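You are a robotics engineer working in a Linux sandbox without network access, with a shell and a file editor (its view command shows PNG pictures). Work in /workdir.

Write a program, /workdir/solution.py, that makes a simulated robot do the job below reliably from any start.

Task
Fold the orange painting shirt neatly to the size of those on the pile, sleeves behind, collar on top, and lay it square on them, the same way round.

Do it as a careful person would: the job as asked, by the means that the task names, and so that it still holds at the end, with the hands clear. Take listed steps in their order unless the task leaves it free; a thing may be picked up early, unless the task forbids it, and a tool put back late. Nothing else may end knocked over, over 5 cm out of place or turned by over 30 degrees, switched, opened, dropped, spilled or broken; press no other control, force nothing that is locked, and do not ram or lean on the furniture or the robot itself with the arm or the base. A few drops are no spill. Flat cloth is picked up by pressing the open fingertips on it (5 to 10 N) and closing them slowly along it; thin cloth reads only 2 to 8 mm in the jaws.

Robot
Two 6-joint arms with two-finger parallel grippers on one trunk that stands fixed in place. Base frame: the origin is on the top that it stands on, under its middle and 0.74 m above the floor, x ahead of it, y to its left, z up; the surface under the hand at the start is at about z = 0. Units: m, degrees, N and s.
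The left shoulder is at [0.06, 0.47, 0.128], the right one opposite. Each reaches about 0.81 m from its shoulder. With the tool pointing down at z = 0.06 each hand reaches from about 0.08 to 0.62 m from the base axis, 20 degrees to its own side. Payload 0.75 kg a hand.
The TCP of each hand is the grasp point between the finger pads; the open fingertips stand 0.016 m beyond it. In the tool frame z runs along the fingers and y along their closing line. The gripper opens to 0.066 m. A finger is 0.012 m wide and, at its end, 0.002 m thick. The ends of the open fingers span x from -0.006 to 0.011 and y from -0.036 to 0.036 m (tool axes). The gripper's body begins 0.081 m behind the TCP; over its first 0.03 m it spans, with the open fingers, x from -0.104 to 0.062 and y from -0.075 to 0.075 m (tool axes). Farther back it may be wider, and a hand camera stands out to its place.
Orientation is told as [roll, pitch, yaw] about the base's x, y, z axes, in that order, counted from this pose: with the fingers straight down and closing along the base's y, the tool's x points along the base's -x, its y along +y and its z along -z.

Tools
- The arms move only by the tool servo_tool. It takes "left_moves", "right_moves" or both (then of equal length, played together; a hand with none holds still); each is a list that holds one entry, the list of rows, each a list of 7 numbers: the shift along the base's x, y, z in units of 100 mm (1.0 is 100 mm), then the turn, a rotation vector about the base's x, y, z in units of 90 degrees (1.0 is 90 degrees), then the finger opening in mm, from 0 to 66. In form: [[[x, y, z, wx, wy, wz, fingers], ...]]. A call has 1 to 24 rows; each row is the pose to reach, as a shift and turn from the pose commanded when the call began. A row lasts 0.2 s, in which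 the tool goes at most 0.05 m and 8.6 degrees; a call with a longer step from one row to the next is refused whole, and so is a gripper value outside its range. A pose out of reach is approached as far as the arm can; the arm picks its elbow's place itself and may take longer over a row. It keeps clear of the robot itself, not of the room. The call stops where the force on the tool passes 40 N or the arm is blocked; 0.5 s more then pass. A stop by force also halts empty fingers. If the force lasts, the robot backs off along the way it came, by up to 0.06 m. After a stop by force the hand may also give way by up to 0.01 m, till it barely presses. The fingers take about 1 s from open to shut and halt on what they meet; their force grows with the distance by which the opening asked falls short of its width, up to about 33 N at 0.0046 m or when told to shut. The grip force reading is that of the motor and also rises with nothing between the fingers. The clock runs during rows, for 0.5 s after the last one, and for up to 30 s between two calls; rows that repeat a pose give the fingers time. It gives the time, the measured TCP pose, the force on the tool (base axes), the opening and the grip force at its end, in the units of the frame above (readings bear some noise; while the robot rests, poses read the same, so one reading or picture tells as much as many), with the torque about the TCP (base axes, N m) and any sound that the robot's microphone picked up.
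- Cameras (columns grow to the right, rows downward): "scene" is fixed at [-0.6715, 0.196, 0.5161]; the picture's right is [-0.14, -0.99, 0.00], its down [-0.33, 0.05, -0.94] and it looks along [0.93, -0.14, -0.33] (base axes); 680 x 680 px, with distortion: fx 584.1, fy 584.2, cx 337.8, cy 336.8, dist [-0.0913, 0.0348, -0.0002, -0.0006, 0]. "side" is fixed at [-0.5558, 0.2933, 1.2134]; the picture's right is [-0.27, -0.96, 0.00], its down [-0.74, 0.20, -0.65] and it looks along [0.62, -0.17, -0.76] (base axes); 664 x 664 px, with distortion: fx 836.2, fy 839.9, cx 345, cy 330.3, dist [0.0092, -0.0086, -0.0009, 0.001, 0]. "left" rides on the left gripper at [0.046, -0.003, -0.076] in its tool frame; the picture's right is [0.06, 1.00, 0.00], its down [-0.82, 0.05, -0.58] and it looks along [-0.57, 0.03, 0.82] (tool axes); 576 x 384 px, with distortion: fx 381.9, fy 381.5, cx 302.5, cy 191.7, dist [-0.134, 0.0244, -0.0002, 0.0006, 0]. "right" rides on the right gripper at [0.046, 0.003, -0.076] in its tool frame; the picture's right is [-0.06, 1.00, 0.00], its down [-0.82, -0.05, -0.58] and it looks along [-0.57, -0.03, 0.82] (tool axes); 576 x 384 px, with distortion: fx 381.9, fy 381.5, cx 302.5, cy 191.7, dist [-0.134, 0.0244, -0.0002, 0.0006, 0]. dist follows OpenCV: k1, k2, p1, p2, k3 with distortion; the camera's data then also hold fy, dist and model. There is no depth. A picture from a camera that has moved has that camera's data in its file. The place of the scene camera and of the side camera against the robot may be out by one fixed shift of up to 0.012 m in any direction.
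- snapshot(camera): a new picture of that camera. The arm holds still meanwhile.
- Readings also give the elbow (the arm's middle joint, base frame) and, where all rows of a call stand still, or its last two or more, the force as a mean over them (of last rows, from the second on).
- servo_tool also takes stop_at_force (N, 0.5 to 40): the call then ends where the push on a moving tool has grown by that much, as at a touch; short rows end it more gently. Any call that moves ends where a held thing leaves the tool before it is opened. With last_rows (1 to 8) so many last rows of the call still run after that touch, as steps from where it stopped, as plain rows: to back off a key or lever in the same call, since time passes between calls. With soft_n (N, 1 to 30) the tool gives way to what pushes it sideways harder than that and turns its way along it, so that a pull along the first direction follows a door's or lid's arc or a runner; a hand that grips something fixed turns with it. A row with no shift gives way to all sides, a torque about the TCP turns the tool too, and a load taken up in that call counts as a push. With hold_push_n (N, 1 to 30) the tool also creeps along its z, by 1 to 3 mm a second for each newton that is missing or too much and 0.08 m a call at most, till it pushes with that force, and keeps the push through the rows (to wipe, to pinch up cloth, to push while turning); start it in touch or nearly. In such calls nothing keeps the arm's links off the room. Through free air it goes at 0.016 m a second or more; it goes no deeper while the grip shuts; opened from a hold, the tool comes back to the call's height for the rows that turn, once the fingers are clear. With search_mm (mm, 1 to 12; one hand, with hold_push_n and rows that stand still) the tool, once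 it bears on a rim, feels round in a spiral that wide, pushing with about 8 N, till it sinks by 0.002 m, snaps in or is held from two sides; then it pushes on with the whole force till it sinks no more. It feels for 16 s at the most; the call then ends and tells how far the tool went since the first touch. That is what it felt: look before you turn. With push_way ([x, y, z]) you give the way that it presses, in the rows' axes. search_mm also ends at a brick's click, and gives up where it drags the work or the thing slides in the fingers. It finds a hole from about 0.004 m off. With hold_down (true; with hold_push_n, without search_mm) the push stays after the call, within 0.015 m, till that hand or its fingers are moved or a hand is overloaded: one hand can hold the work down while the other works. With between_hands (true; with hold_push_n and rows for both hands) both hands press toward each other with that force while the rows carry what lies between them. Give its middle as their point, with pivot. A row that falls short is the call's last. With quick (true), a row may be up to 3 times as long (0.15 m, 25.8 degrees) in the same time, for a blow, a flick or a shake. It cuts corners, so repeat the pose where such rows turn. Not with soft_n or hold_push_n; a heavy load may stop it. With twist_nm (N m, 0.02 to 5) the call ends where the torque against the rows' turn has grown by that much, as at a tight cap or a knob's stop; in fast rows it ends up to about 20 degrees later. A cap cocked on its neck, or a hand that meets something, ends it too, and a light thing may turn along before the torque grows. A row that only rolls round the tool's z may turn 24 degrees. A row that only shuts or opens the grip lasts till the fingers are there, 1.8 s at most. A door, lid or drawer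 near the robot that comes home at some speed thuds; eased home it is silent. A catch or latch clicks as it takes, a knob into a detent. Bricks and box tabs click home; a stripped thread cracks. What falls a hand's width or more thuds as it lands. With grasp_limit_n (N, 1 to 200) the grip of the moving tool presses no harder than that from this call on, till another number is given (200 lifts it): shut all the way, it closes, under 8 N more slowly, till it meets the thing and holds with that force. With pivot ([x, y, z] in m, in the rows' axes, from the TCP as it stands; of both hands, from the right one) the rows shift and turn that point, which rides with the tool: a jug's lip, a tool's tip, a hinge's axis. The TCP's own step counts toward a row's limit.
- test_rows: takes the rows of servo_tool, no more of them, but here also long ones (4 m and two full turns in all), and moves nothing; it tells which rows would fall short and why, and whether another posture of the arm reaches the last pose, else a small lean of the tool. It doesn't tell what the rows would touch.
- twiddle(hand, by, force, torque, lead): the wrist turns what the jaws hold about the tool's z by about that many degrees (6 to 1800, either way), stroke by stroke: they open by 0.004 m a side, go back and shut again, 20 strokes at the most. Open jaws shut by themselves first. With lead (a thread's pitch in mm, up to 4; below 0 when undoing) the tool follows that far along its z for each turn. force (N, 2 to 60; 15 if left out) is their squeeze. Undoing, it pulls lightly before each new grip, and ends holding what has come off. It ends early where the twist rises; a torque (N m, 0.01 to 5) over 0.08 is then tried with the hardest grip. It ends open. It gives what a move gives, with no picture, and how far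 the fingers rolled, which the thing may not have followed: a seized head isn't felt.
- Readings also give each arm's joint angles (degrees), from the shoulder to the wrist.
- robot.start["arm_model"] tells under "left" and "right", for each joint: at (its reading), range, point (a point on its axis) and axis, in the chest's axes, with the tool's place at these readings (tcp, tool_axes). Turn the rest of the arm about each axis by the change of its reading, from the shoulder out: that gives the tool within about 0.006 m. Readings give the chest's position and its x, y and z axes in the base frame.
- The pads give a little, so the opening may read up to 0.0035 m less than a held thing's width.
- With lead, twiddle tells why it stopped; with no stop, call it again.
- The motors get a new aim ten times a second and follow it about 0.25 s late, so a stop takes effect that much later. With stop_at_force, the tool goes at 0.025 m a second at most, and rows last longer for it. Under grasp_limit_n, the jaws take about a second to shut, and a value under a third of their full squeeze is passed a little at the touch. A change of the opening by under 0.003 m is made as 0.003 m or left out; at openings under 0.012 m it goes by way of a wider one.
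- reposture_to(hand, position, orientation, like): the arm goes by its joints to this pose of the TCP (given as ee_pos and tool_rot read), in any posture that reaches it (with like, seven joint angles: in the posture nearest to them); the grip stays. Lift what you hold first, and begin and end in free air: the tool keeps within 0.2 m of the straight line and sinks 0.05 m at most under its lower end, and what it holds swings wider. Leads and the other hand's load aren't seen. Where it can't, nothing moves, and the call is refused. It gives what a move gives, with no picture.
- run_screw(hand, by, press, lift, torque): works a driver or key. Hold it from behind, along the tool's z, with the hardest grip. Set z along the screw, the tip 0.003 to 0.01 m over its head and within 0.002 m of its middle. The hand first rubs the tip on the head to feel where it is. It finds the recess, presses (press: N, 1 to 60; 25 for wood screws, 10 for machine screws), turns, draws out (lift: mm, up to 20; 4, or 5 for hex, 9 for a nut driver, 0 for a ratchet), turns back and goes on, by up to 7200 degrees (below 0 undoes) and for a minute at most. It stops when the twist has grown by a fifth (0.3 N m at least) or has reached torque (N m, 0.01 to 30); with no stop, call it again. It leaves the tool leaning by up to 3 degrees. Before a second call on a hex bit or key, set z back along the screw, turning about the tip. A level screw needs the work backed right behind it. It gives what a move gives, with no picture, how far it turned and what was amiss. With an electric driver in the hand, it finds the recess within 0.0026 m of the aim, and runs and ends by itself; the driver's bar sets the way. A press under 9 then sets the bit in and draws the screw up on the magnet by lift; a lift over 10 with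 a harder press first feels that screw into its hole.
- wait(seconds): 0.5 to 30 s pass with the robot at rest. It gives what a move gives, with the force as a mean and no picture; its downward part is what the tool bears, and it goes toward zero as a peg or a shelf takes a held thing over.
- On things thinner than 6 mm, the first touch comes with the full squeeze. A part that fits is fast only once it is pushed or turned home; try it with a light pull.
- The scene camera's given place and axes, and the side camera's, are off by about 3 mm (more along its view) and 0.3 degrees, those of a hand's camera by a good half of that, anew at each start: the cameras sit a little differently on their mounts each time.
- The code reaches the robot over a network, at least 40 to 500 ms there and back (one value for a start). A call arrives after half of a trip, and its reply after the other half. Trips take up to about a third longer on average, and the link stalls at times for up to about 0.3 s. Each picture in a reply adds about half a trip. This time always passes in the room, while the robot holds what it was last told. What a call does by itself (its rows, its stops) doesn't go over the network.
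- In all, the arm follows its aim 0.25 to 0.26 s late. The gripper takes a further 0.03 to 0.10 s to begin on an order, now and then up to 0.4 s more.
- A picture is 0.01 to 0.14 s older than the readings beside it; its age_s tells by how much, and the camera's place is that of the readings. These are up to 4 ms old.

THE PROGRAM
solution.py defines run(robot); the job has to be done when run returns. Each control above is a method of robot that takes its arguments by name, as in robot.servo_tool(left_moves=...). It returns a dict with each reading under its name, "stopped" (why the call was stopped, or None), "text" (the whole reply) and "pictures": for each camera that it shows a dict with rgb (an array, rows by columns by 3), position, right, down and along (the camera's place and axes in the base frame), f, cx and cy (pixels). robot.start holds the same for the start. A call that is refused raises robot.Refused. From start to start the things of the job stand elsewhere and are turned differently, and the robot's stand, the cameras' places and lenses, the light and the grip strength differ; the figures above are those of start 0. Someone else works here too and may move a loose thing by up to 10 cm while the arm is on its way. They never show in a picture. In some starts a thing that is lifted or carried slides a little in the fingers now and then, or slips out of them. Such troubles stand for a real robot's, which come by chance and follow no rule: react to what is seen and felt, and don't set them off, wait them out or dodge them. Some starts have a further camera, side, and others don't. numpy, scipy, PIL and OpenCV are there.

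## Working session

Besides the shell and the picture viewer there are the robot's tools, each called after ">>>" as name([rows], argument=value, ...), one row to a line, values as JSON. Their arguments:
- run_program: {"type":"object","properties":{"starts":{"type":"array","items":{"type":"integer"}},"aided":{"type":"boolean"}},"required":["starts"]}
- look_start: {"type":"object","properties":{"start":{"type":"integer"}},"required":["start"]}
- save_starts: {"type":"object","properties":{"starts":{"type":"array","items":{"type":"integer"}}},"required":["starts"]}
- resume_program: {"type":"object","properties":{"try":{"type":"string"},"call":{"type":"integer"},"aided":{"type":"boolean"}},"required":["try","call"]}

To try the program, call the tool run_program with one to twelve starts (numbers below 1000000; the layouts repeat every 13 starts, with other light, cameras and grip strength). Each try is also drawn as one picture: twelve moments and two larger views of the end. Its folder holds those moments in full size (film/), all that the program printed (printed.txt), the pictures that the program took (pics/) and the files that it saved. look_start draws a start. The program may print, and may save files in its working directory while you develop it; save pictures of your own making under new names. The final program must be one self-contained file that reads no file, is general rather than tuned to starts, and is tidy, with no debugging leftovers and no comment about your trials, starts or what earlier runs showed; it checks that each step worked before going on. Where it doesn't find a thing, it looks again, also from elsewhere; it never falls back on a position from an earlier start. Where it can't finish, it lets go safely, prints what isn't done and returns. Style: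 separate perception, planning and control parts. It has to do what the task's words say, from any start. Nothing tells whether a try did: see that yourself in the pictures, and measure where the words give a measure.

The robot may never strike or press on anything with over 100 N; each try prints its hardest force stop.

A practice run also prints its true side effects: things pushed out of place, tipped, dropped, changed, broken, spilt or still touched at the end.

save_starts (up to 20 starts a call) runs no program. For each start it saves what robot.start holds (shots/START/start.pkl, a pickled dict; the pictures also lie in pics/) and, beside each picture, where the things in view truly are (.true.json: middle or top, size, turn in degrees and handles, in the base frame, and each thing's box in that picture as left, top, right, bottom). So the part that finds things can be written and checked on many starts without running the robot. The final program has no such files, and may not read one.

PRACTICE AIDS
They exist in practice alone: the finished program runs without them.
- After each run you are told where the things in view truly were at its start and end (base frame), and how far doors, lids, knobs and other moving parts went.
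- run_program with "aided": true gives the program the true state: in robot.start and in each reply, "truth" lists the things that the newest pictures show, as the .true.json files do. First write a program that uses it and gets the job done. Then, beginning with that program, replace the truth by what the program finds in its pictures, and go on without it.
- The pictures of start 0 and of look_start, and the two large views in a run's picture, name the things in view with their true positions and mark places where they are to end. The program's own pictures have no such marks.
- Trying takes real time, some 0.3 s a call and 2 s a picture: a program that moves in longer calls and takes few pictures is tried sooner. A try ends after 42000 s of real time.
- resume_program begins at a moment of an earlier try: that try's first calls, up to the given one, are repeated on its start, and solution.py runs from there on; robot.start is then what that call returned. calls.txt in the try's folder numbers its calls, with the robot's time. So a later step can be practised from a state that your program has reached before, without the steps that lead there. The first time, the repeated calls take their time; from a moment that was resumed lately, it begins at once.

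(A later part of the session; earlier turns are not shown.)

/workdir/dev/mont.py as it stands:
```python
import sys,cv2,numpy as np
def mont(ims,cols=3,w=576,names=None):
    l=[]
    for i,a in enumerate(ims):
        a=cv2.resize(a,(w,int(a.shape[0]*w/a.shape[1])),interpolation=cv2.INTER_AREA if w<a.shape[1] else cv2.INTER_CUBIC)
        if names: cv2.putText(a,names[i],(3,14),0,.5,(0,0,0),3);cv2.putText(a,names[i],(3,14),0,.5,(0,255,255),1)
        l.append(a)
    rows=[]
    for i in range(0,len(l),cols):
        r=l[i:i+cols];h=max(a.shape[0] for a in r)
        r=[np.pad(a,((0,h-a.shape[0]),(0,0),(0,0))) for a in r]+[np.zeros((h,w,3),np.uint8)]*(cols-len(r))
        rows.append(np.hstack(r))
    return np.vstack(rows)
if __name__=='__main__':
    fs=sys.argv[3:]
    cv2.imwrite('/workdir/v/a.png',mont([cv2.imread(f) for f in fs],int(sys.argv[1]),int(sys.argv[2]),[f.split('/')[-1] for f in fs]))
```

View /workdir/v/a.png

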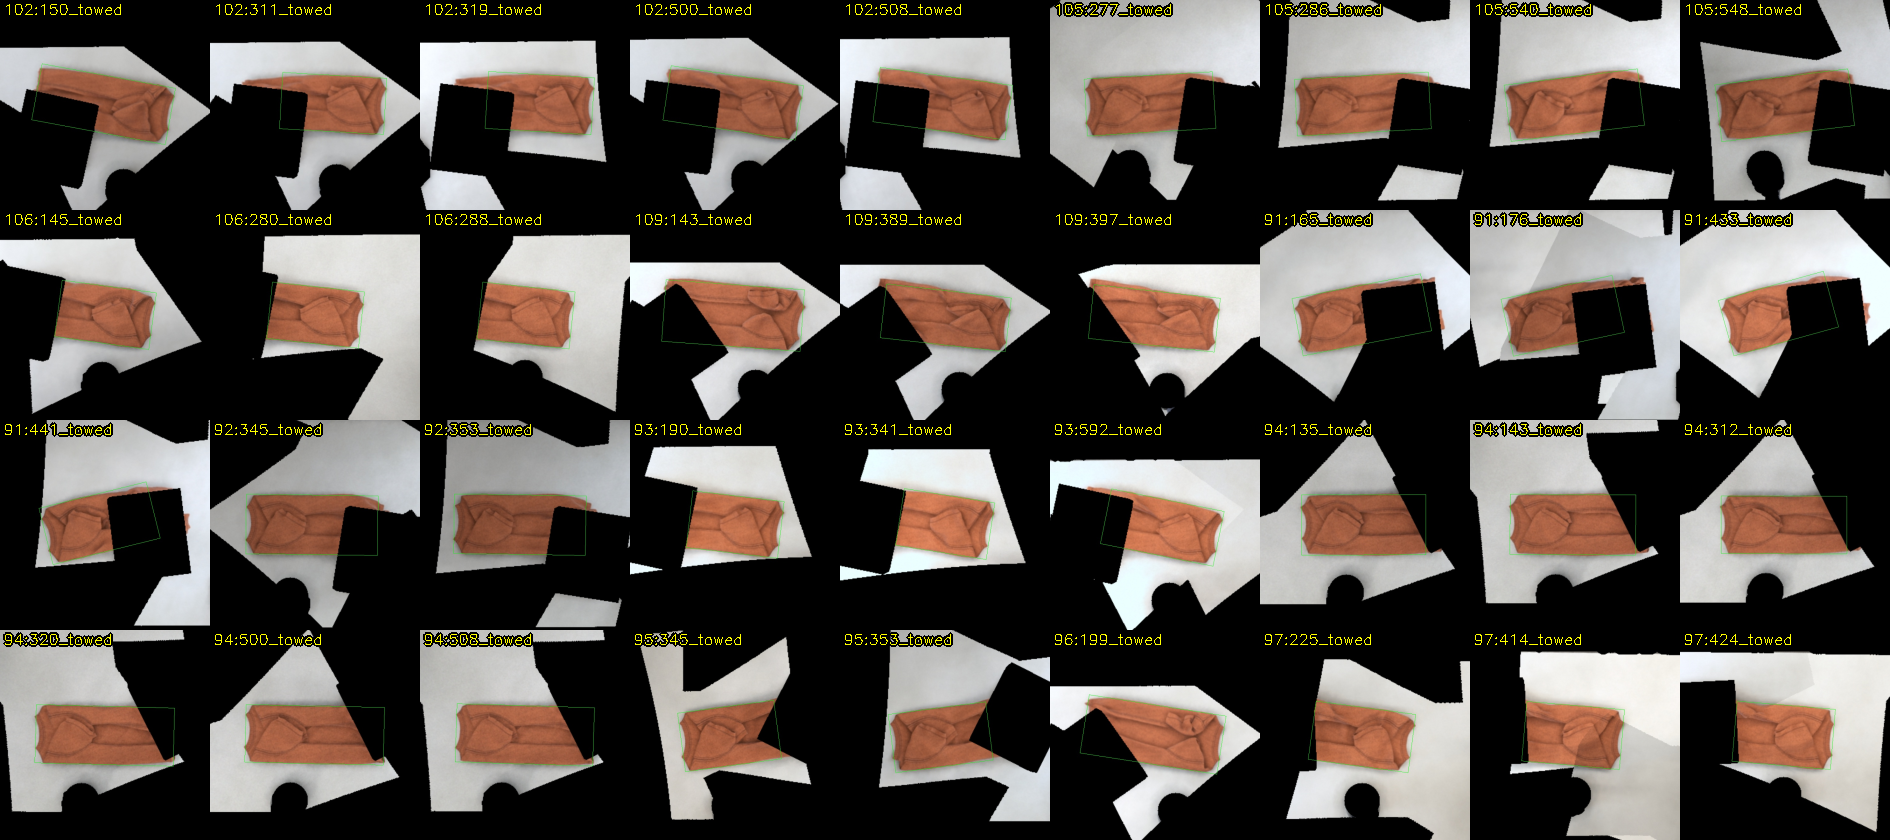

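```bash
cd /workdir/dev; ./py t40.py 21 22 | cut -c1-330; for r in 021 022; do grep -h -A22 "^def plan_half_fold" $(ls -d ../runs/${r}_start* | head -1)/solution.py | head -12 | grep -n "grips\|lanes"; grep -h -A8 "^def shoulder_grips" $(ls -d ../runs/${r}_start* | head -1)/solution.py;  grep -h "^BITE\|^SHOULDER_\|^SCOOP" $(ls -d ../runs/${r}_start* | head -1)/solution.py; done
```

```text
52  152 F in32 y69 z5 w2.9 S in28 y65 z3 w3.2 OK
53  214 F in23 y59 z-3 w4.3 S in23 y58 z-0 w4.3 OK
54  132 F in23 y61 z4 w0.0 S in25 y58 z4 w3.2 X | 140 F in29 y61 z4 w2.2 S in20 y58 z4 w3.2 OK
55  183 F in29 y59 z0 w0.7 S in24 y58 z1 w0.7 X | 191 F in25 y58 z-0 w3.7 S in26 y58 z1 w0.0 X | 199 F in28 y60 z1 w1.5 S in24 y57 z1 w2.6 X | 354 F in25 y59 z-0 w3.0 S in31 y61 z2 w3.3 OK
56  168 F in34 y69 z5 w3.7 S in30 y71 z5 w3.5 OK | 295 F in21 y70 z4 w3.5 S in21 y68 z4 w3.5 OK
57  
58  130 F in32 y67 z3 w4.8 S in28 y65 z8 w3.8 OK
59  136 F in32 y68 z1 w3.4 S in28 y66 z3 w3.0 OK
61  149 F in30 y59 z2 w0.0 S in20 y61 z2 w4.4 X | 157 F in29 y60 z3 w0.0 S in22 y57 z4 w3.6 X | 165 F in32 y59 z3 w0.0 S in26 y58 z4 w3.6 X
62  276 F in28 y67 z3 w2.4 S in30 y66 z3 w4.4 OK
63  154 F in34 y68 z2 w3.8 S in26 y67 z4 w3.4 OK
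64  329 F in32 y60 z1 w3.0 S in20 y60 z3 w3.7 OK
65  
66  243 F in31 y69 z-1 w2.1 S in29 y67 z2 w2.8 OK
67  142 F in29 y68 z4 w1.6 S in32 y67 z7 w0.0 X | 150 F in37 y67 z4 w3.2 S in35 y67 z7 w4.0 OK
68  136 F in32 y65 z1 w2.5 S in28 y64 z-0 w2.7 OK | 288 F in32 y65 z1 w0.3 S in26 y67 z0 w3.5 X | 296 F in36 y70 z2 w2.7 S in33 y67 z0 w3.0 OK
69  157 F in33 y69 z4 w1.8 S in26 y66 z4 w3.7 OK
70  
71  146 F in31 y67 z2 w2.1 S in31 y67 z8 w0.5 X | 154 F in39 y68 z2 w3.9 S in34 y67 z8 w1.6 X
72  248 F in30 y67 z2 w3.2 S in29 y66 z3 w3.2 OK
74  140 F in32 y68 z2 w4.2 S in27 y66 z4 w2.3 OK
75  274 F in34 y68 z3 w0.0 S in27 y67 z3 w2.7 X | 282 F in35 y68 z3 w0.0 S in34 y65 z3 w4.9 X | 290 F in43 y68 z3 w2.8 S in43 y68 z3 w4.3 OK
76  148 F in30 y68 z2 w0.0 S in30 y65 z2 w1.5 X | 157 F in37 y70 z2 w2.5 S in34 y65 z2 w0.6 X | 165 F in43 y69 z2 w4.0 S in38 y66 z3 w3.1 OK
77  
3:    grips, lead = shoulder_grips(strip)
4:    abreast, lanes = grips - [grips[:, 0].mean(), 0], grips[:, 1]
10:        farthest = stations_within(bench.stacker, strip, lanes, reach).max()
def shoulder_grips(oblong):
    """Where to pinch the shoulders beside the collar, and how far the collar's tips reach beyond that."""
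    lanes = oblong.collar_lane + SHOULDER_LANE * np.array([1, -1])
    grips = np.column_stack([np.maximum(oblong.limits(lanes)[1], oblong.tips[:, 0] - 0.016) - BITE, lanes])
    return grips, oblong.length - grips[:, 0].mean()


def closing_stages(pile, places, lead, hem):
    """The stages that bring the collar, which leads the hands so far, over a hem at that station and lay it down."""
BITE, SCOOP = 0.02, 1 / 3
SHOULDER_LANE = 0.066
3:    grips, lead = shoulder_grips(strip, bite)
4:    abreast, lanes = grips - [grips[:, 0].mean(), 0], grips[:, 1]
10:        farthest = stations_within(bench.stacker, strip, lanes, reach).max()
def shoulder_grips(oblong, bite):
    """Where to pinch the shoulders beside the collar, and how far the collar's tips reach beyond that."""
    lanes = oblong.collar_lane + SHOULDER_LANE * np.array([1, -1])
    grips = np.column_stack([np.maximum(oblong.limits(lanes)[1], oblong.tips[:, 0] - 0.016) - bite, lanes])
    return grips, oblong.length - grips[:, 0].mean()


def closing_stages(pile, places, lead, hem):
    """The stages that bring the collar, which leads the hands so far, over a hem at that station and lay it down."""
BITE, SCOOP = 0.02, 1 / 3
SHOULDER_LANE = 0.068
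```

```bash
cd /workdir/dev; ./py mont.py 3 640 ../runs/026_start106/m183_ob.jpg ../runs/026_start106/m185_ob.jpg ../runs/026_start93/m381_ob.jpg ../runs/026_start91/m229_ob.jpg ../runs/026_start91/m231_ob.jpg ../runs/026_start92/m392_ob.jpg ../runs/026_start94/m366_ob.jpg ../runs/026_start94/m368_ob.jpg ../runs/026_start94/m548_ob.jpg; python3 -c "
import cv2;a=cv2.imread('/workdir/v/a.png');cv2.imwrite('/workdir/v/a.png',a[::-1,::-1])"
```

```text
(no output)
```

View /workdir/v/a.png

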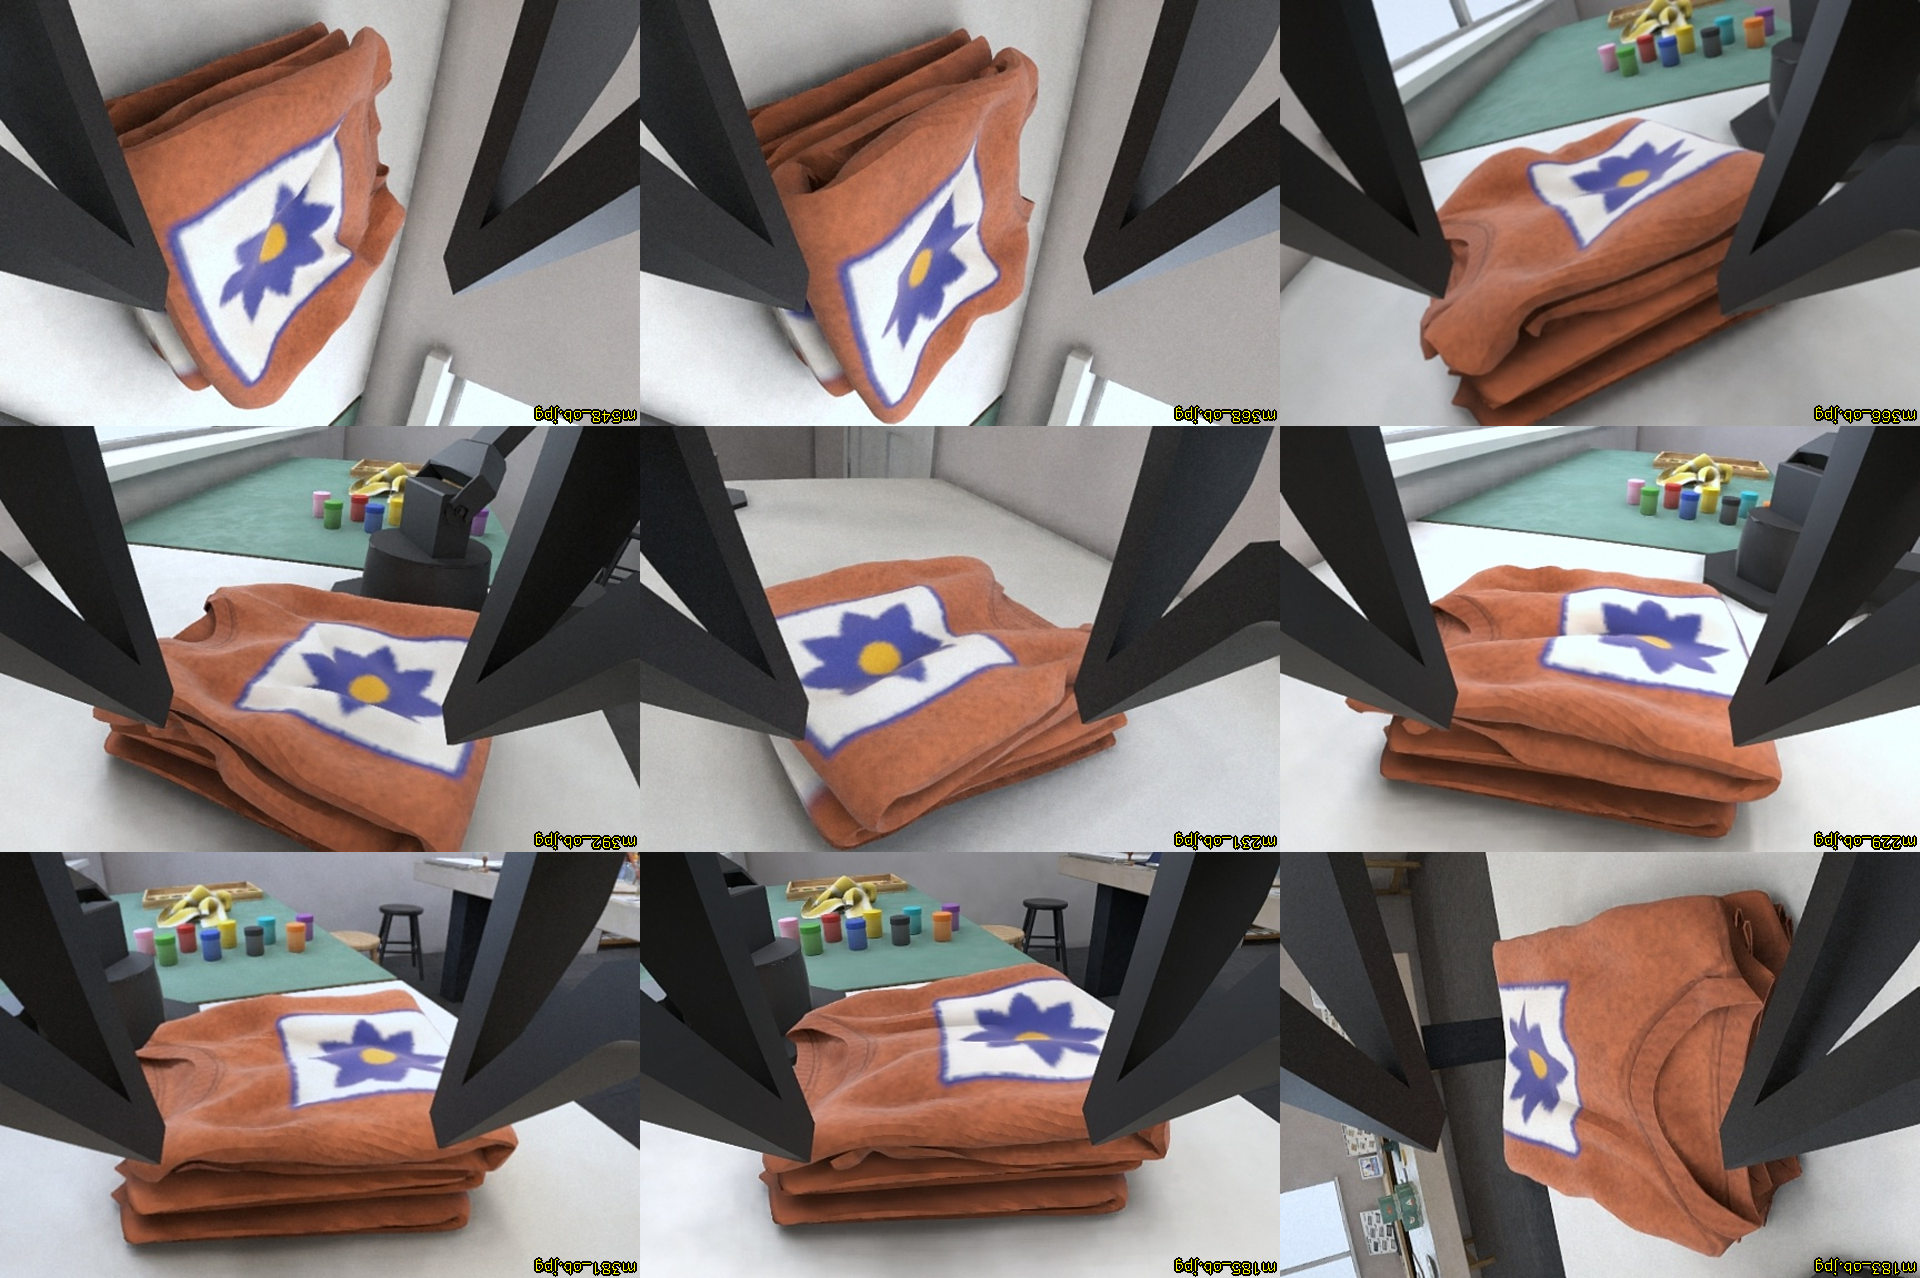

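```bash
cd /workdir; wc -l src/*.py dev/x9.py dev/hooks.py; cat src/40_job.py
```

```text
   205 src/00_geometry.py
   189 src/10_seeing.py
   125 src/12_bench.py
   367 src/14_shirt.py
   260 src/20_reach.py
   331 src/25_moves.py
   155 src/27_folds.py
   205 src/30_control.py
   287 src/40_job.py
    35 dev/x9.py
   200 dev/hooks.py
  2359 total
# ======================================================================================
# The job: look, act and check, step by step
# ======================================================================================

MOST_ATTEMPTS, MOST_MOVES = 20, 60


class Job:
    def __init__(self, robot):
        self.arms = Arms(robot)
        self.bench = None
        self.cameras = {hand: self.arms.view(hand) for hand in HANDS}
        self.lookouts = {hand: Lookouts(view, self.arms.room) for hand, view in self.cameras.items()}
        self.sight = self.expected = None
        self.moves = self.misses = 0
        self.stacked = False

    def ease(self):
        """By how much (m) the checks' own margins are given up as the work drags on."""
        return 0.004 * np.clip((self.moves - 12) / 24, 0, 1)

    def bite(self):
        """How far inside its edge the cloth is pinched: farther after a miss."""
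        return BITE + 0.005 * min(self.misses, 2)

    def view_of(self, points, used, hands=HANDS):
        """A picture of as many of the points as one camera can see, from another posture than those used."""
        points = points.reshape(-1, 3)
        points = points[::len(points) // 300 + 1]
        offers = {hand: self.lookouts[hand].best(points, self.arms.posture[hand], used.get(hand, [])) for hand in hands}
        hand = max(offers, key=lambda hand: offers[hand][0])
        used.setdefault(hand, []).append(offers[hand][1])
        with contextlib.suppress(Trouble):
            self.arms.take_up({hand: offers[hand][1]})
        return self.arms.view(hand)

    def search_pile(self):
        """Look over the table for the pile, with further looks at any chest that shows only in part."""
        used, spots = {}, ([0.22, 0.25], [0.22, 0.25], [0.1, 0.2], [0.35, 0.3], [0.3, 0.1], [0.35, 0.45])
        for spot, hand in itertools.product(spots, HANDS):
            area = np.multiply(spot, [1, SIDE[hand]]) + lattice([-0.2, -0.17], [0.2, 0.17], 0.03)
            for _ in range(3):
                view = self.view_of(at_height(area, 0), used, [hand])
                pile, chest = find_pile([view], USUAL_PILE_HEIGHT), find_chest(view, USUAL_PILE_HEIGHT)
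                if pile:
                    return pile
                if chest is None:
                    break
                area = chest.to_table(lattice([-0.09, -0.14], [0.23, 0.14], 0.02))
        raise Trouble("the pile of folded shirts was not found")

    def calibrate(self):
        """Find the errors of the arms' readings on the pile's print; gives the views taken and the print's place."""
        for seed in range(4):
            flower = at_height(self.search_pile().frame.origin, USUAL_PILE_HEIGHT)
            postures = [calibration_postures(self.cameras[hand], flower, self.arms.room, seed) for hand in HANDS]
            views = []
            for pair in zip(*postures):
                self.arms.take_up(dict(zip(HANDS, pair)))
                views += [self.arms.view(hand) for hand in HANDS]
            errors, flower, agreeing = fit_joint_errors(views, flower)
            if all(sum(view.hand == hand for view in agreeing) >= 6 - (seed > 0) for hand in HANDS):
                self.arms.set_errors(errors)
                return agreeing, flower
        raise Trouble("the views of the pile do not agree")

    def settle_in(self):
        """Get to know the arms, the pile and the table."""
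        views, flower = self.calibrate()
        for x, hand in itertools.product((-0.1, 0.5), HANDS):
            area = np.array([x, 0.2 * SIDE[hand]]) + lattice([-0.18, -0.08], [0.18, 0.08], 0.02)
            views.append(self.view_of(at_height(area, 0), {}, [hand]))
        self.bench = Bench(find_pile(views, flower[2], flower[:2]) or self.search_pile(), find_table_ends(views))
        self.arms.room = Room(*self.bench.walls, self.bench.pile)
        self.expected = box([0.05, 0], [0.35, 0.35 * self.bench.side])

    def chest_on(self, corners, height, near):
        """The chest of the folded shirt that lies about there, or None; and the view that shows it."""
        used, depth = {}, depth_inside(polygon_mask(corners))
        for margin in (0.025, 0.08, 0.14):
            view = self.view_of(at_height(MAP_XY[depth > -margin], height), used, [self.bench.stacker])
            chest = find_chest(view, height, near)
            if chest:
                break
        return chest, view

    def check_pile(self):
        """Look whether the pile has moved. False if its top is not to be seen."""
        pile = self.bench.pile
        chest, _ = self.chest_on(pile.corners(), pile.height, pile.frame.origin)
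        pile.frame = chest or pile.frame
        return chest is not None

    def survey(self, height):
        """Take pictures until the whole silhouette of the shirt is known, or the whole table is seen."""
        self.sight, used = Sight(self.bench, height), {}
        wanted = (depth_inside(polygon_mask(hull(self.expected))) > -0.02) & self.sight.ground
        for _ in range(7):
            self.sight.add(self.view_of(at_height(MAP_XY[wanted if wanted.any() else self.sight.ground], height), used))
            wanted = self.sight.gaps()
            if wanted.sum() < 25:
                break
        if self.sight.cloth is not None:
            self.expected = self.sight.outline
        return self.sight

    def look(self, height=0.008):
        if self.survey(height).share() < 0.1:
            raise Trouble("the shirt is not where it was left")
        return self.sight

    def take_hold(self, move):
        """Pinch the cloth where a move begins. False if that failed, which leaves the cloth as it lay."""
        try:
            self.arms.approach(move)
        except Trouble:
            self.let_go()
            return False
        self.arms.pinch(move, 9 if self.misses else 7)
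        if all(self.arms.holds(hand, move.thickness * 0.88 ** self.misses) for hand in move.hands):
            return True
        self.arms.back_out(move)
        return False

    def act(self, move):
        """Carry out a move; False if the hands got no hold."""
        if move is None:
            raise Trouble("the shirt is out of reach")
        self.moves += 1
        if not self.take_hold(move):
            self.misses += 1
            return False
        if move.hem:
            self.arms.follow(move, np.r_[move.pinch + 1:move.pause + 1], 0)
            hem = find_hem([self.arms.view(hand) for hand in HANDS], self.bench.pile, move.hem)
            if hem:
                first_possible(move.aim_at, [[hem]], 1)
        try:
            self.arms.finish(move)
        except Trouble:
            if any(self.arms.opening[hand] == 0 for hand in move.hands):
                raise
            self.let_go()
        self.expected, self.misses, self.arms.room.caution = move.outcome, 0, 0.0
        return True

    def insist(self, plan):
        """Carry out what plan makes of the newest sight of the shirt, looking again after a missed pinch."""
        for _ in range(3):
            if self.act(plan(self.sight, self.bite())):
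                return
            self.look(self.sight.height)
        raise Trouble("the fingers got no hold on the cloth")

    def set_down(self, hand):
        """Lift what one hand holds high, lest it slide off the table, and lower it on the table's free half."""
        def by_way_of(height, share):
            if self.arms.holds(hand):
                self.arms.lead(hand, [at_height(spot * [1, share], height), at_height(spot, 0.05)])

        spot = np.array([0.22, self.bench.side * (0.26 if hand == self.bench.folder else 0.14)])
        with contextlib.suppress(Trouble):
            self.arms.go({OTHER[hand]: PARKED})
        first_possible(by_way_of, itertools.product((0.52, 0.42, 0.3), (0.3, 0.7)), 6)

    def let_go(self):
        """Put down what the hands still hold, and lift them clear."""
        arms, bench = self.arms, self.bench
        holding = [hand for hand in HANDS if arms.holds(hand)]
        for hand in sorted(HANDS, key=lambda hand: (hand in holding, bool(bench) and hand == bench.folder)):
            if hand in holding and arms.opening[OTHER[hand]] > 0 and arms.tip(hand)[2] > 0.05:
                self.set_down(hand)
            try:
                arms.open([hand], max(arms.opening[hand], 30))
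                if arms.tip(hand)[2] < 0.12:
                    arms.lead(hand, [at_height(arms.tip(hand), 0.13)])
            except Trouble:
                arms.drop(hand)

    def spread(self):
        """Work the shirt open until it lies flat on its front; gives how it lies."""
        unfolding = Unfolding(self.bench, self.arms.room, self.moves)
        while self.moves < MOST_MOVES:
            covered = self.stacked or not self.check_pile()
            sight, self.stacked = self.survey(0.004), False
            if covered and sight.share() < 0.1:
                self.stacked = not self.act(plan_clearing(self.bench, self.arms.room)) and self.misses < 3
                continue
            if sight.cloth is None:
                raise Trouble("the shirt was not found")
            lie = fit_flat(sight)
            if is_flat(sight, lie, self.ease()) and not sight.shows_print():
                return lie
            stage, move = unfolding.choose(sight, self.bite(), lie, self.misses // 2)
            if self.act(move):
                unfolding.note(stage, move)
        raise Trouble("the shirt would not lie flat")

    def fold_sides(self, lie):
        """Fold both sides with their sleeves onto the back; gives the heading of the strip that this makes."""
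        bench = self.bench
        for sign in np.sign(lie.frame.ahead[1]) * np.array([-1, 1]):
            fold = side_fold(lie, sign, bench.pile.width)
            self.insist(lambda sight, bite: plan_side_fold(bench, self.arms.room, sight, bite, lie, sign, fold))
            lie = Lie(lie.frame, lie.folds + [fold], lie.strain).refined(self.look()).refined(self.sight)
            if not is_flat(self.sight, lie, 0.007 + self.ease()):
                raise Trouble("a side did not stay folded in")
        strip = Oblong(self.sight, lie.frame.angle)
        if abs(strip.width - bench.pile.width + 0.004) > 0.019 + self.ease() or strip.bulge > 0.02:
            raise Trouble("the sides are not folded to the pile's width")
        return strip.frame.angle

    def fold_in_half(self, angle):
        """Fold the collar end of the strip over its hem; gives the lane that the collar had in the strip."""
        bench, room = self.bench, self.arms.room
        self.check_pile()
        self.insist(lambda sight, bite: plan_towing(bench, room, Oblong(sight, angle), bite))
        strip = Oblong(self.look(), angle)
        if abs(strip.width - bench.pile.width) > 0.03 or abs(wrap(strip.frame.angle - angle)) > 0.25:
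            raise Trouble("the sides came open")
        self.insist(lambda sight, bite: plan_half_fold(bench, room, Oblong(sight, angle), bite))
        return strip.collar_lane

    def square_up(self, strip_lane):
        """Inspect the folded shirt on the table and set its upper half right if need be; gives the packet."""
        pile = self.bench.pile
        for attempt in range(3):
            self.check_pile()
            rim = hull(self.look(PACKET_HEIGHT / 2).outline)
            chest, view = self.chest_on(rim, PACKET_HEIGHT, rim[np.argmax(pile.distance(rim))])
            packet = chest and Packet(self.sight, chest, view, strip_lane)
            if not (packet and packet.is_sound(pile, self.ease())):
                break
            last = attempt == 2 or not can_refold(packet)
            if packet.is_square(pile, self.ease() + 0.003 * last):
                return packet
            if last:
                break
            self.act(plan_refolding(self.bench, self.arms.room, packet, self.bite()))
        raise Trouble("the shirt is not folded like the others")

    def carry(self, packet):
        """Lay the folded shirt on the pile, looking for it again after a missed pinch."""
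        for _ in range(3):
            move = plan_carrying(self.bench, self.arms.room, packet, self.bite())
            self.stacked = move is not None
            if self.act(move):
                return
            self.stacked = False
            chest, _ = self.chest_on(packet.frame.to_table(packet.corners()), PACKET_HEIGHT, packet.chest.origin)
            if chest is None:
                break
            packet.follow(chest)
        raise Trouble("the fingers got no hold on the folded shirt")

    def stack(self, strip_lane):
        """Lay the folded shirt on the pile and see that it lies neat and square on it."""
        pile, packet = self.bench.pile, self.square_up(strip_lane)
        self.carry(packet)
        chest, view = self.chest_on(pile.corners(), pile.height + PACKET_HEIGHT, pile.frame.origin)
        if chest is None or neck_seam(view, chest, pile.height + PACKET_HEIGHT / 2) < 0.58 * packet.seam:
            raise Trouble("its chest and collar do not show on the pile")
        if ripple(view, chest, pile.height + PACKET_HEIGHT) > 1.5 + 100 * self.ease():
            raise Trouble("its chest is not smooth")
        packet.follow(chest)
        target, middle = place_on_pile(pile, packet), [packet.length / 2, 0]
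        shift = np.abs(target.to_local(packet.frame.to_table(middle)) - middle).max()
        if max(overhang(view, pile), shift, 0.11 * abs(wrap(packet.frame.angle - target.angle))) > 0.016 + self.ease():
            raise Trouble("the shirt does not lie square on the pile")


def run(robot):
    job = Job(robot)
    for _ in range(MOST_ATTEMPTS):
        try:
            if job.bench is None:
                job.settle_in()
            job.stack(job.fold_in_half(job.fold_sides(job.spread())))
            fault = None
        except (Trouble, ValueError, IndexError) as trouble:
            fault = trouble
            job.let_go()
        if fault is None or job.moves >= MOST_MOVES:
            break
    with contextlib.suppress(Trouble):
        job.arms.take_up({})
    print(f"Not done: the shirt is not folded and on the pile, as {fault}." if fault else "The shirt lies on the pile.")
```

```bash
cd /workdir; cat src/27_folds.py; cat dev/x9.py
```

```text
# ======================================================================================
# Planning: folding the shirt and stacking it
# ======================================================================================

WIPE = 0.03
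CORNER_INSET = 0.024
# The sides of the folded shirt are pinched this much farther in than a single layer.
PACKET_BITE = 0.016
# Pinches at the shoulders, as depth and opening: the slight one keeps the chest smoother, the deep one is surer.
SLIGHT_PINCH, DEEP_PINCH = (0.014, 0.039), (0.03, 0.044)
# How far from its shoulder a hand can pinch with its fingers upright, lay cloth down and carry it.
PINCH_REACH, LAY_REACH, CARRY_REACH = 0.62, 0.77, 0.775
# The lower half slides on by this much while the upper one is laid on it.
HEM_SLIDE = 0.022
# The hands tip the folded shirt up by this angle as they carry it, so that its collar does not droop and roll under.
NOSE_UP = 0.7
# The shoulders are pinched this far beside the middle of the collar.
SHOULDER_LANE = 0.068


def side_fold(lie, sign, width):
    """The line about which one side is folded in. The strip tapers, so that its hem end hides under the chest."""
    ends = lie.place((np.array([[0, -0.007], [0.42, -0.003]]) + [0, width / 2 + FOLD_LOSS]) * [1, sign])
    return Frame(ends.mean(0), bearing(ends[1] - ends[0]) + sign * np.pi / 2)


def plan_side_fold(bench, room, sight, bite, lie, sign, fold):
    """Both hands carry a sleeve and a hem corner over a fold line, low enough to leave the rest of the cloth lying."""
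    grips = np.array([sight.bite(grip, fold.ahead, bite) for grip in side_grips(sight, lie, sign)])
    reach, landing = fold.beyond(grips) - [0.004, 0.001], np.array([0.018, 0.014])
    arc = ((0, 0, 0, 3), (0.5, 0.5, 0.014, 1), (1, 0.8, 0.012, 1), (1.5, 0.5, landing + 0.004, 1), (2, 0, landing, 3))
    waypoints = [waypoint(at_height(grips - (travel * reach)[:, None] * fold.ahead, rise * reach + lift),
                          fold.angle + np.pi / 2, firmness) for travel, rise, lift, firmness in arc]
    outcome = np.where(fold.beyond(lie.place(PATTERN))[:, None] > 0, fold.origin, lie.place(PATTERN))
    return Move(room, [bench.folder, bench.stacker], waypoints, outcome, fold.ahead, wipe=-WIPE * fold.ahead)


def plan_lengthwise(room, frame, stages, outward, wipe, outcome, **manner):
    """Both hands pinch an end of the cloth side by side and go through stages: their two places in the frame, a shift
    along it and a height."""
    firmness = np.r_[3, np.ones(len(stages) - 2), 3]
    waypoints = [waypoint(at_height(frame.to_table(places + [shift, 0]), height), frame.angle + np.pi / 2, firm)
                 for (places, shift, height), firm in zip(stages, firmness)]
    toe = 0.2 + 3 * max(0.13 - np.ptp(stages[0][0][:, 1]), 0)
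    return cheapest(lambda *hands: Move(room, hands, waypoints, frame.to_table(outcome), outward * frame.ahead,
                                        wipe=wipe * frame.ahead, tilts=(toe, 0), **manner),
                    (HANDS, HANDS[::-1]), lambda move: 16 * (1 + move.axes_at(move.pinch)[:, 2, 2]).sum())


def stations_within(hand, strip, lanes, reach):
    """The stations of the strip at which a hand has one of the lanes within this reach."""
    stations = np.arange(-0.4, 0.7, 0.002)
    spans = norm(strip.places(stations[:, None], lanes) - SHOULDER[hand][:2]).min(1)
    return stations[spans <= max(reach, spans.min())]


def shoulder_grips(oblong, depth):
    """Where to pinch the shoulders beside the collar, and how far the collar's tips reach beyond that."""
    lanes = oblong.collar_lane + SHOULDER_LANE * np.array([1, -1])
    edges = np.maximum(oblong.limits(lanes)[1], oblong.tips[:, 0] - 0.016)
    grips = np.column_stack([edges - depth, lanes])
    return grips, oblong.length - grips[:, 0].mean()


def closing_stages(pile, places, lead, hem):
    """The stages that bring the collar, which leads the hands so far, over a hem at that station and lay it down."""
    end = hem - HEM_SLIDE - (2 * (pile.length + 0.001) - BOTH_HALVES - lead)
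    return [(places, hem + HEM_VIEW, 0.128), (places, end + 0.07, 0.118), (places, end, 0.02)]


def plan_towing(bench, room, strip, bite):
    """Draw the strip by its hem, over the pile if need be, until both hands can reach its collar."""
    lanes = strip.lanes(0.02, CORNER_INSET)
    grips = np.column_stack([strip.limits(lanes)[0] + bite, lanes])
    tow = np.clip(strip.length - 0.008 - stations_within(bench.stacker, strip, lanes, PINCH_REACH).max(),
                  0.05, -stations_within(bench.folder, strip, lanes, LAY_REACH).min())
    landing = bench.pile.height + 0.026 if bench.pile.distance(strip.places(-tow, lanes)).min() < 0.06 else LOW
    stages = [(grips, 0, 0), (grips, 0.01, 0.08), (grips, 0.03 - tow, 0.09), (grips, -tow, landing)]
    return plan_lengthwise(room, strip.frame, stages, -1, -0.02, strip.corners() - [tow, 0])


def plan_half_fold(bench, room, strip, bite):
    """Draw the strip off the pile by its shoulders, then fold them over its hem, which brings the chest on top."""
    depth, opening = SLIGHT_PINCH if bite == BITE else np.add(DEEP_PINCH, bite - BITE - 0.005)
    grips, lead = shoulder_grips(strip, depth)
    abreast, lanes = grips - [grips[:, 0].mean(), 0], grips[:, 1]
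    stations = np.arange(-0.1, strip.length, 0.002)
    crowded = bench.pile.distance(strip.places(stations[:, None], np.linspace(-0.07, 0.07, 5))).min(1) < 0.03
    clear, trail = stations[crowded].max(initial=stations[0]) + 0.105, BOTH_HALVES - 0.032 - lead

    def plan(reach):
        farthest = stations_within(bench.stacker, strip, lanes, reach).max()
        # Lifting the shoulders higher draws the strip on as well, where the reach runs out.
        gain = np.clip(clear + trail - farthest, 0, 0.055)
        turn_back, height = min(clear + trail - gain, farthest), 0.12 + 1.4 * gain
        hem = turn_back + gain - trail
        stages = [(grips, 0, 0), (grips, 0.044, 0.06), *[(abreast, turn_back, height)] * 2,
                  *closing_stages(bench.pile, abreast * [-1, 1], lead, hem)]
        outcome = box([hem - 0.085, -strip.width / 2], [hem + 0.15, strip.width / 2])
        return plan_lengthwise(room, strip.frame, stages, 1, -WIPE, outcome, opening=opening,
                               hem=Frame(strip.places(hem, 0), strip.frame.angle))

    return first_possible(plan, zip(CARRY_REACH - np.arange(0, 0.08, 0.02)), 4)


def can_refold(packet):
    """Whether the fingers can take the folded shirt's shoulders without its hem or the pile."""
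    return packet.gap > 0.008 and 2 * packet.length - BOTH_HALVES > 0.04


def plan_refolding(bench, room, packet, bite):
    """Peel the upper half of the folded shirt back by its shoulders and lay it down again, true and to length."""
    hem = Frame(packet.places(BOTH_HALVES - packet.length, -packet.skew / 2), packet.frame.angle + np.pi)
    depth, opening = np.add(DEEP_PINCH, bite - BITE)
    grips, lead = shoulder_grips(packet, depth)
    grips = hem.to_local(packet.frame.to_table(grips))
    abreast = np.outer(packet.strip_lane + SHOULDER_LANE * np.array([-1, 1]), [0, 1])
    stages = [(grips, 0, 0), (grips, 0.085, 0.118), *closing_stages(bench.pile, abreast, lead, 0)]
    outcome = hem.to_local(packet.frame.to_table(packet.corners()))
    return plan_lengthwise(room, hem, stages, -1, -WIPE, outcome, opening=opening, hem=hem)


def place_on_pile(pile, packet):
    """The frame in which the folded shirt lies square on the pile."""
    return Frame(pile.frame.to_table([(pile.length - packet.length) / 2 - pile.tail, 0]), pile.frame.angle)


def plan_carrying(bench, room, packet, bite):
    """Both hands take the folded shirt by its sides and lay it on the pile, rear end first. They end by sinking
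    straight down, so that the drooping collar is not pushed along."""
    source, target = packet.frame, place_on_pile(bench.pile, packet)
    signs = np.sign(bench.side * target.ahead[0]) * np.array([1, -1])
    held = packet.handles[(signs > 0).astype(int)] - np.outer(signs, [0, bite + PACKET_BITE]) - [2 * (bite - BITE), 0]
    grips, ends = source.to_table(held), target.to_table(held)
    curve = held[0, 0] * np.array([[1.15, 1.25], [0.96, 0.94], [0.47, 0.7], [0.23, 0.5], [0.07, 0.31], [0, 0.125]])
    laying = np.array([at_height(ends - lag * target.ahead, bench.pile.height + rise) for lag, rise in curve])
    before, after = wrap(bearing(np.array([grips[0] - grips[1], ends[0] - ends[1]])) - bench.side * np.pi / 2)
    waypoints = lift_and_lay(at_height(grips, 0.004), source.angle, after - before, laying, 0.5,
                             ((0.05, 0.4), (0.15, 0.9), (0.45, 1), (0.75, 1)))

    def plan(opening, wipe, toe, shift, pitch):
        tilts = [[(toe, pitch - NOSE_UP)] * 2, [(0.4 + shift, pitch), (0.4 - shift, pitch)]]
        return Move(room, [bench.folder, bench.stacker], waypoints, target.to_table(packet.corners()),
                    np.outer(signs, across(source.ahead)), opening, parting=0.026, tilts=tilts,
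                    wipe=wipe * np.outer(signs, across(target.ahead)), thickness=0.0055)

    def flaw(move):
        turned = turn_between(move.axes_at(move.pinch), move.axes_at(move.release - 1))
        return ((turned + [0, NOSE_UP, 0]) ** 2 @ [0.5, 4, 10]).sum()

    def best_tilted(opening, wipe):
        options = itertools.product([opening], [wipe], (0.4, 0.2), (0, 0.3), (0.55, 0.35, 0.15))
        return cheapest(plan, options, flaw)

    return first_possible(best_tilted, ((0.06, 0.02), (0.06, 0.01), (0.046, 0.01), (0.046, 0)), 4)
LIMIT=9500
STARTS=[92,93,96,97,102,103,105,106,109,91,94,95]
_stack=Job.stack
def stack(self,*a):
    try: _stack(self,*a)
    except Trouble:
        if self.stacked and not any(self.arms.holds(h) for h in HANDS):
            with contextlib.suppress(Trouble): oblique(self,self.bench.pile.corners().mean(0),self.bench.pile.height+.02,'obBAD')
        raise
    pile=self.bench.pile; log('STACKED',self.moves,shirt_truth())
    try: oblique(self,pile.corners().mean(0),pile.height+.02,'ob')
    except Trouble as e: log('dev trouble',e)
    if time.time()-Dev.t0<LIMIT-3500: self.moves=0; raise Trouble('again')
Job.stack=stack
_fin=Arms.finish
def fin(self,move):
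    if move.name=='carrying' and 'fake' not in os.getcwd():
        f=Frame(move.ends.mean(0),move.rows[-1,0,3])
        for r in (move.release-9,move.release-6,move.release-3,move.release-1):
            self.follow(move,np.r_[move.pause+1:r+1],0); move.pause=r
            cam='side' if 'side' in self.robot.start['pictures'] else 'scene'
            self.robot.snapshot(camera=cam); v=self.view(move.hands[0]); cv2.imwrite(f'm{Dev.calls:03d}_air.jpg',v.rgb[...,::-1]); t=shirt_truth()
            loc=lambda P:np.round(1e3*np.c_[f.to_local(np.atleast_2d(P)[:,:2]),np.atleast_2d(P)[:,2]-self.room.pile.height]).astype(int).tolist()
            if t: log('AIR',loc([self.tip(h,True) for h in move.hands]),'neck',loc(t['neck']),'C',loc(t['corners']),'own',loc(t['own_corners']))
    _fin(self,move)
Arms.finish=fin
_ns=neck_seam
def neck_seam(*a): r=_ns(*a); log('SEAM',round(r,3)); return r
_rp=ripple
def ripple(*a): r=_rp(*a); log('RIPPLE',round(r,2)); return r
_run2=run
def run(robot):
    global SLIGHT_PINCH
    SLIGHT_PINCH=(VAR('slight',[.012,.016]),.039)
    _run2(robot)
```

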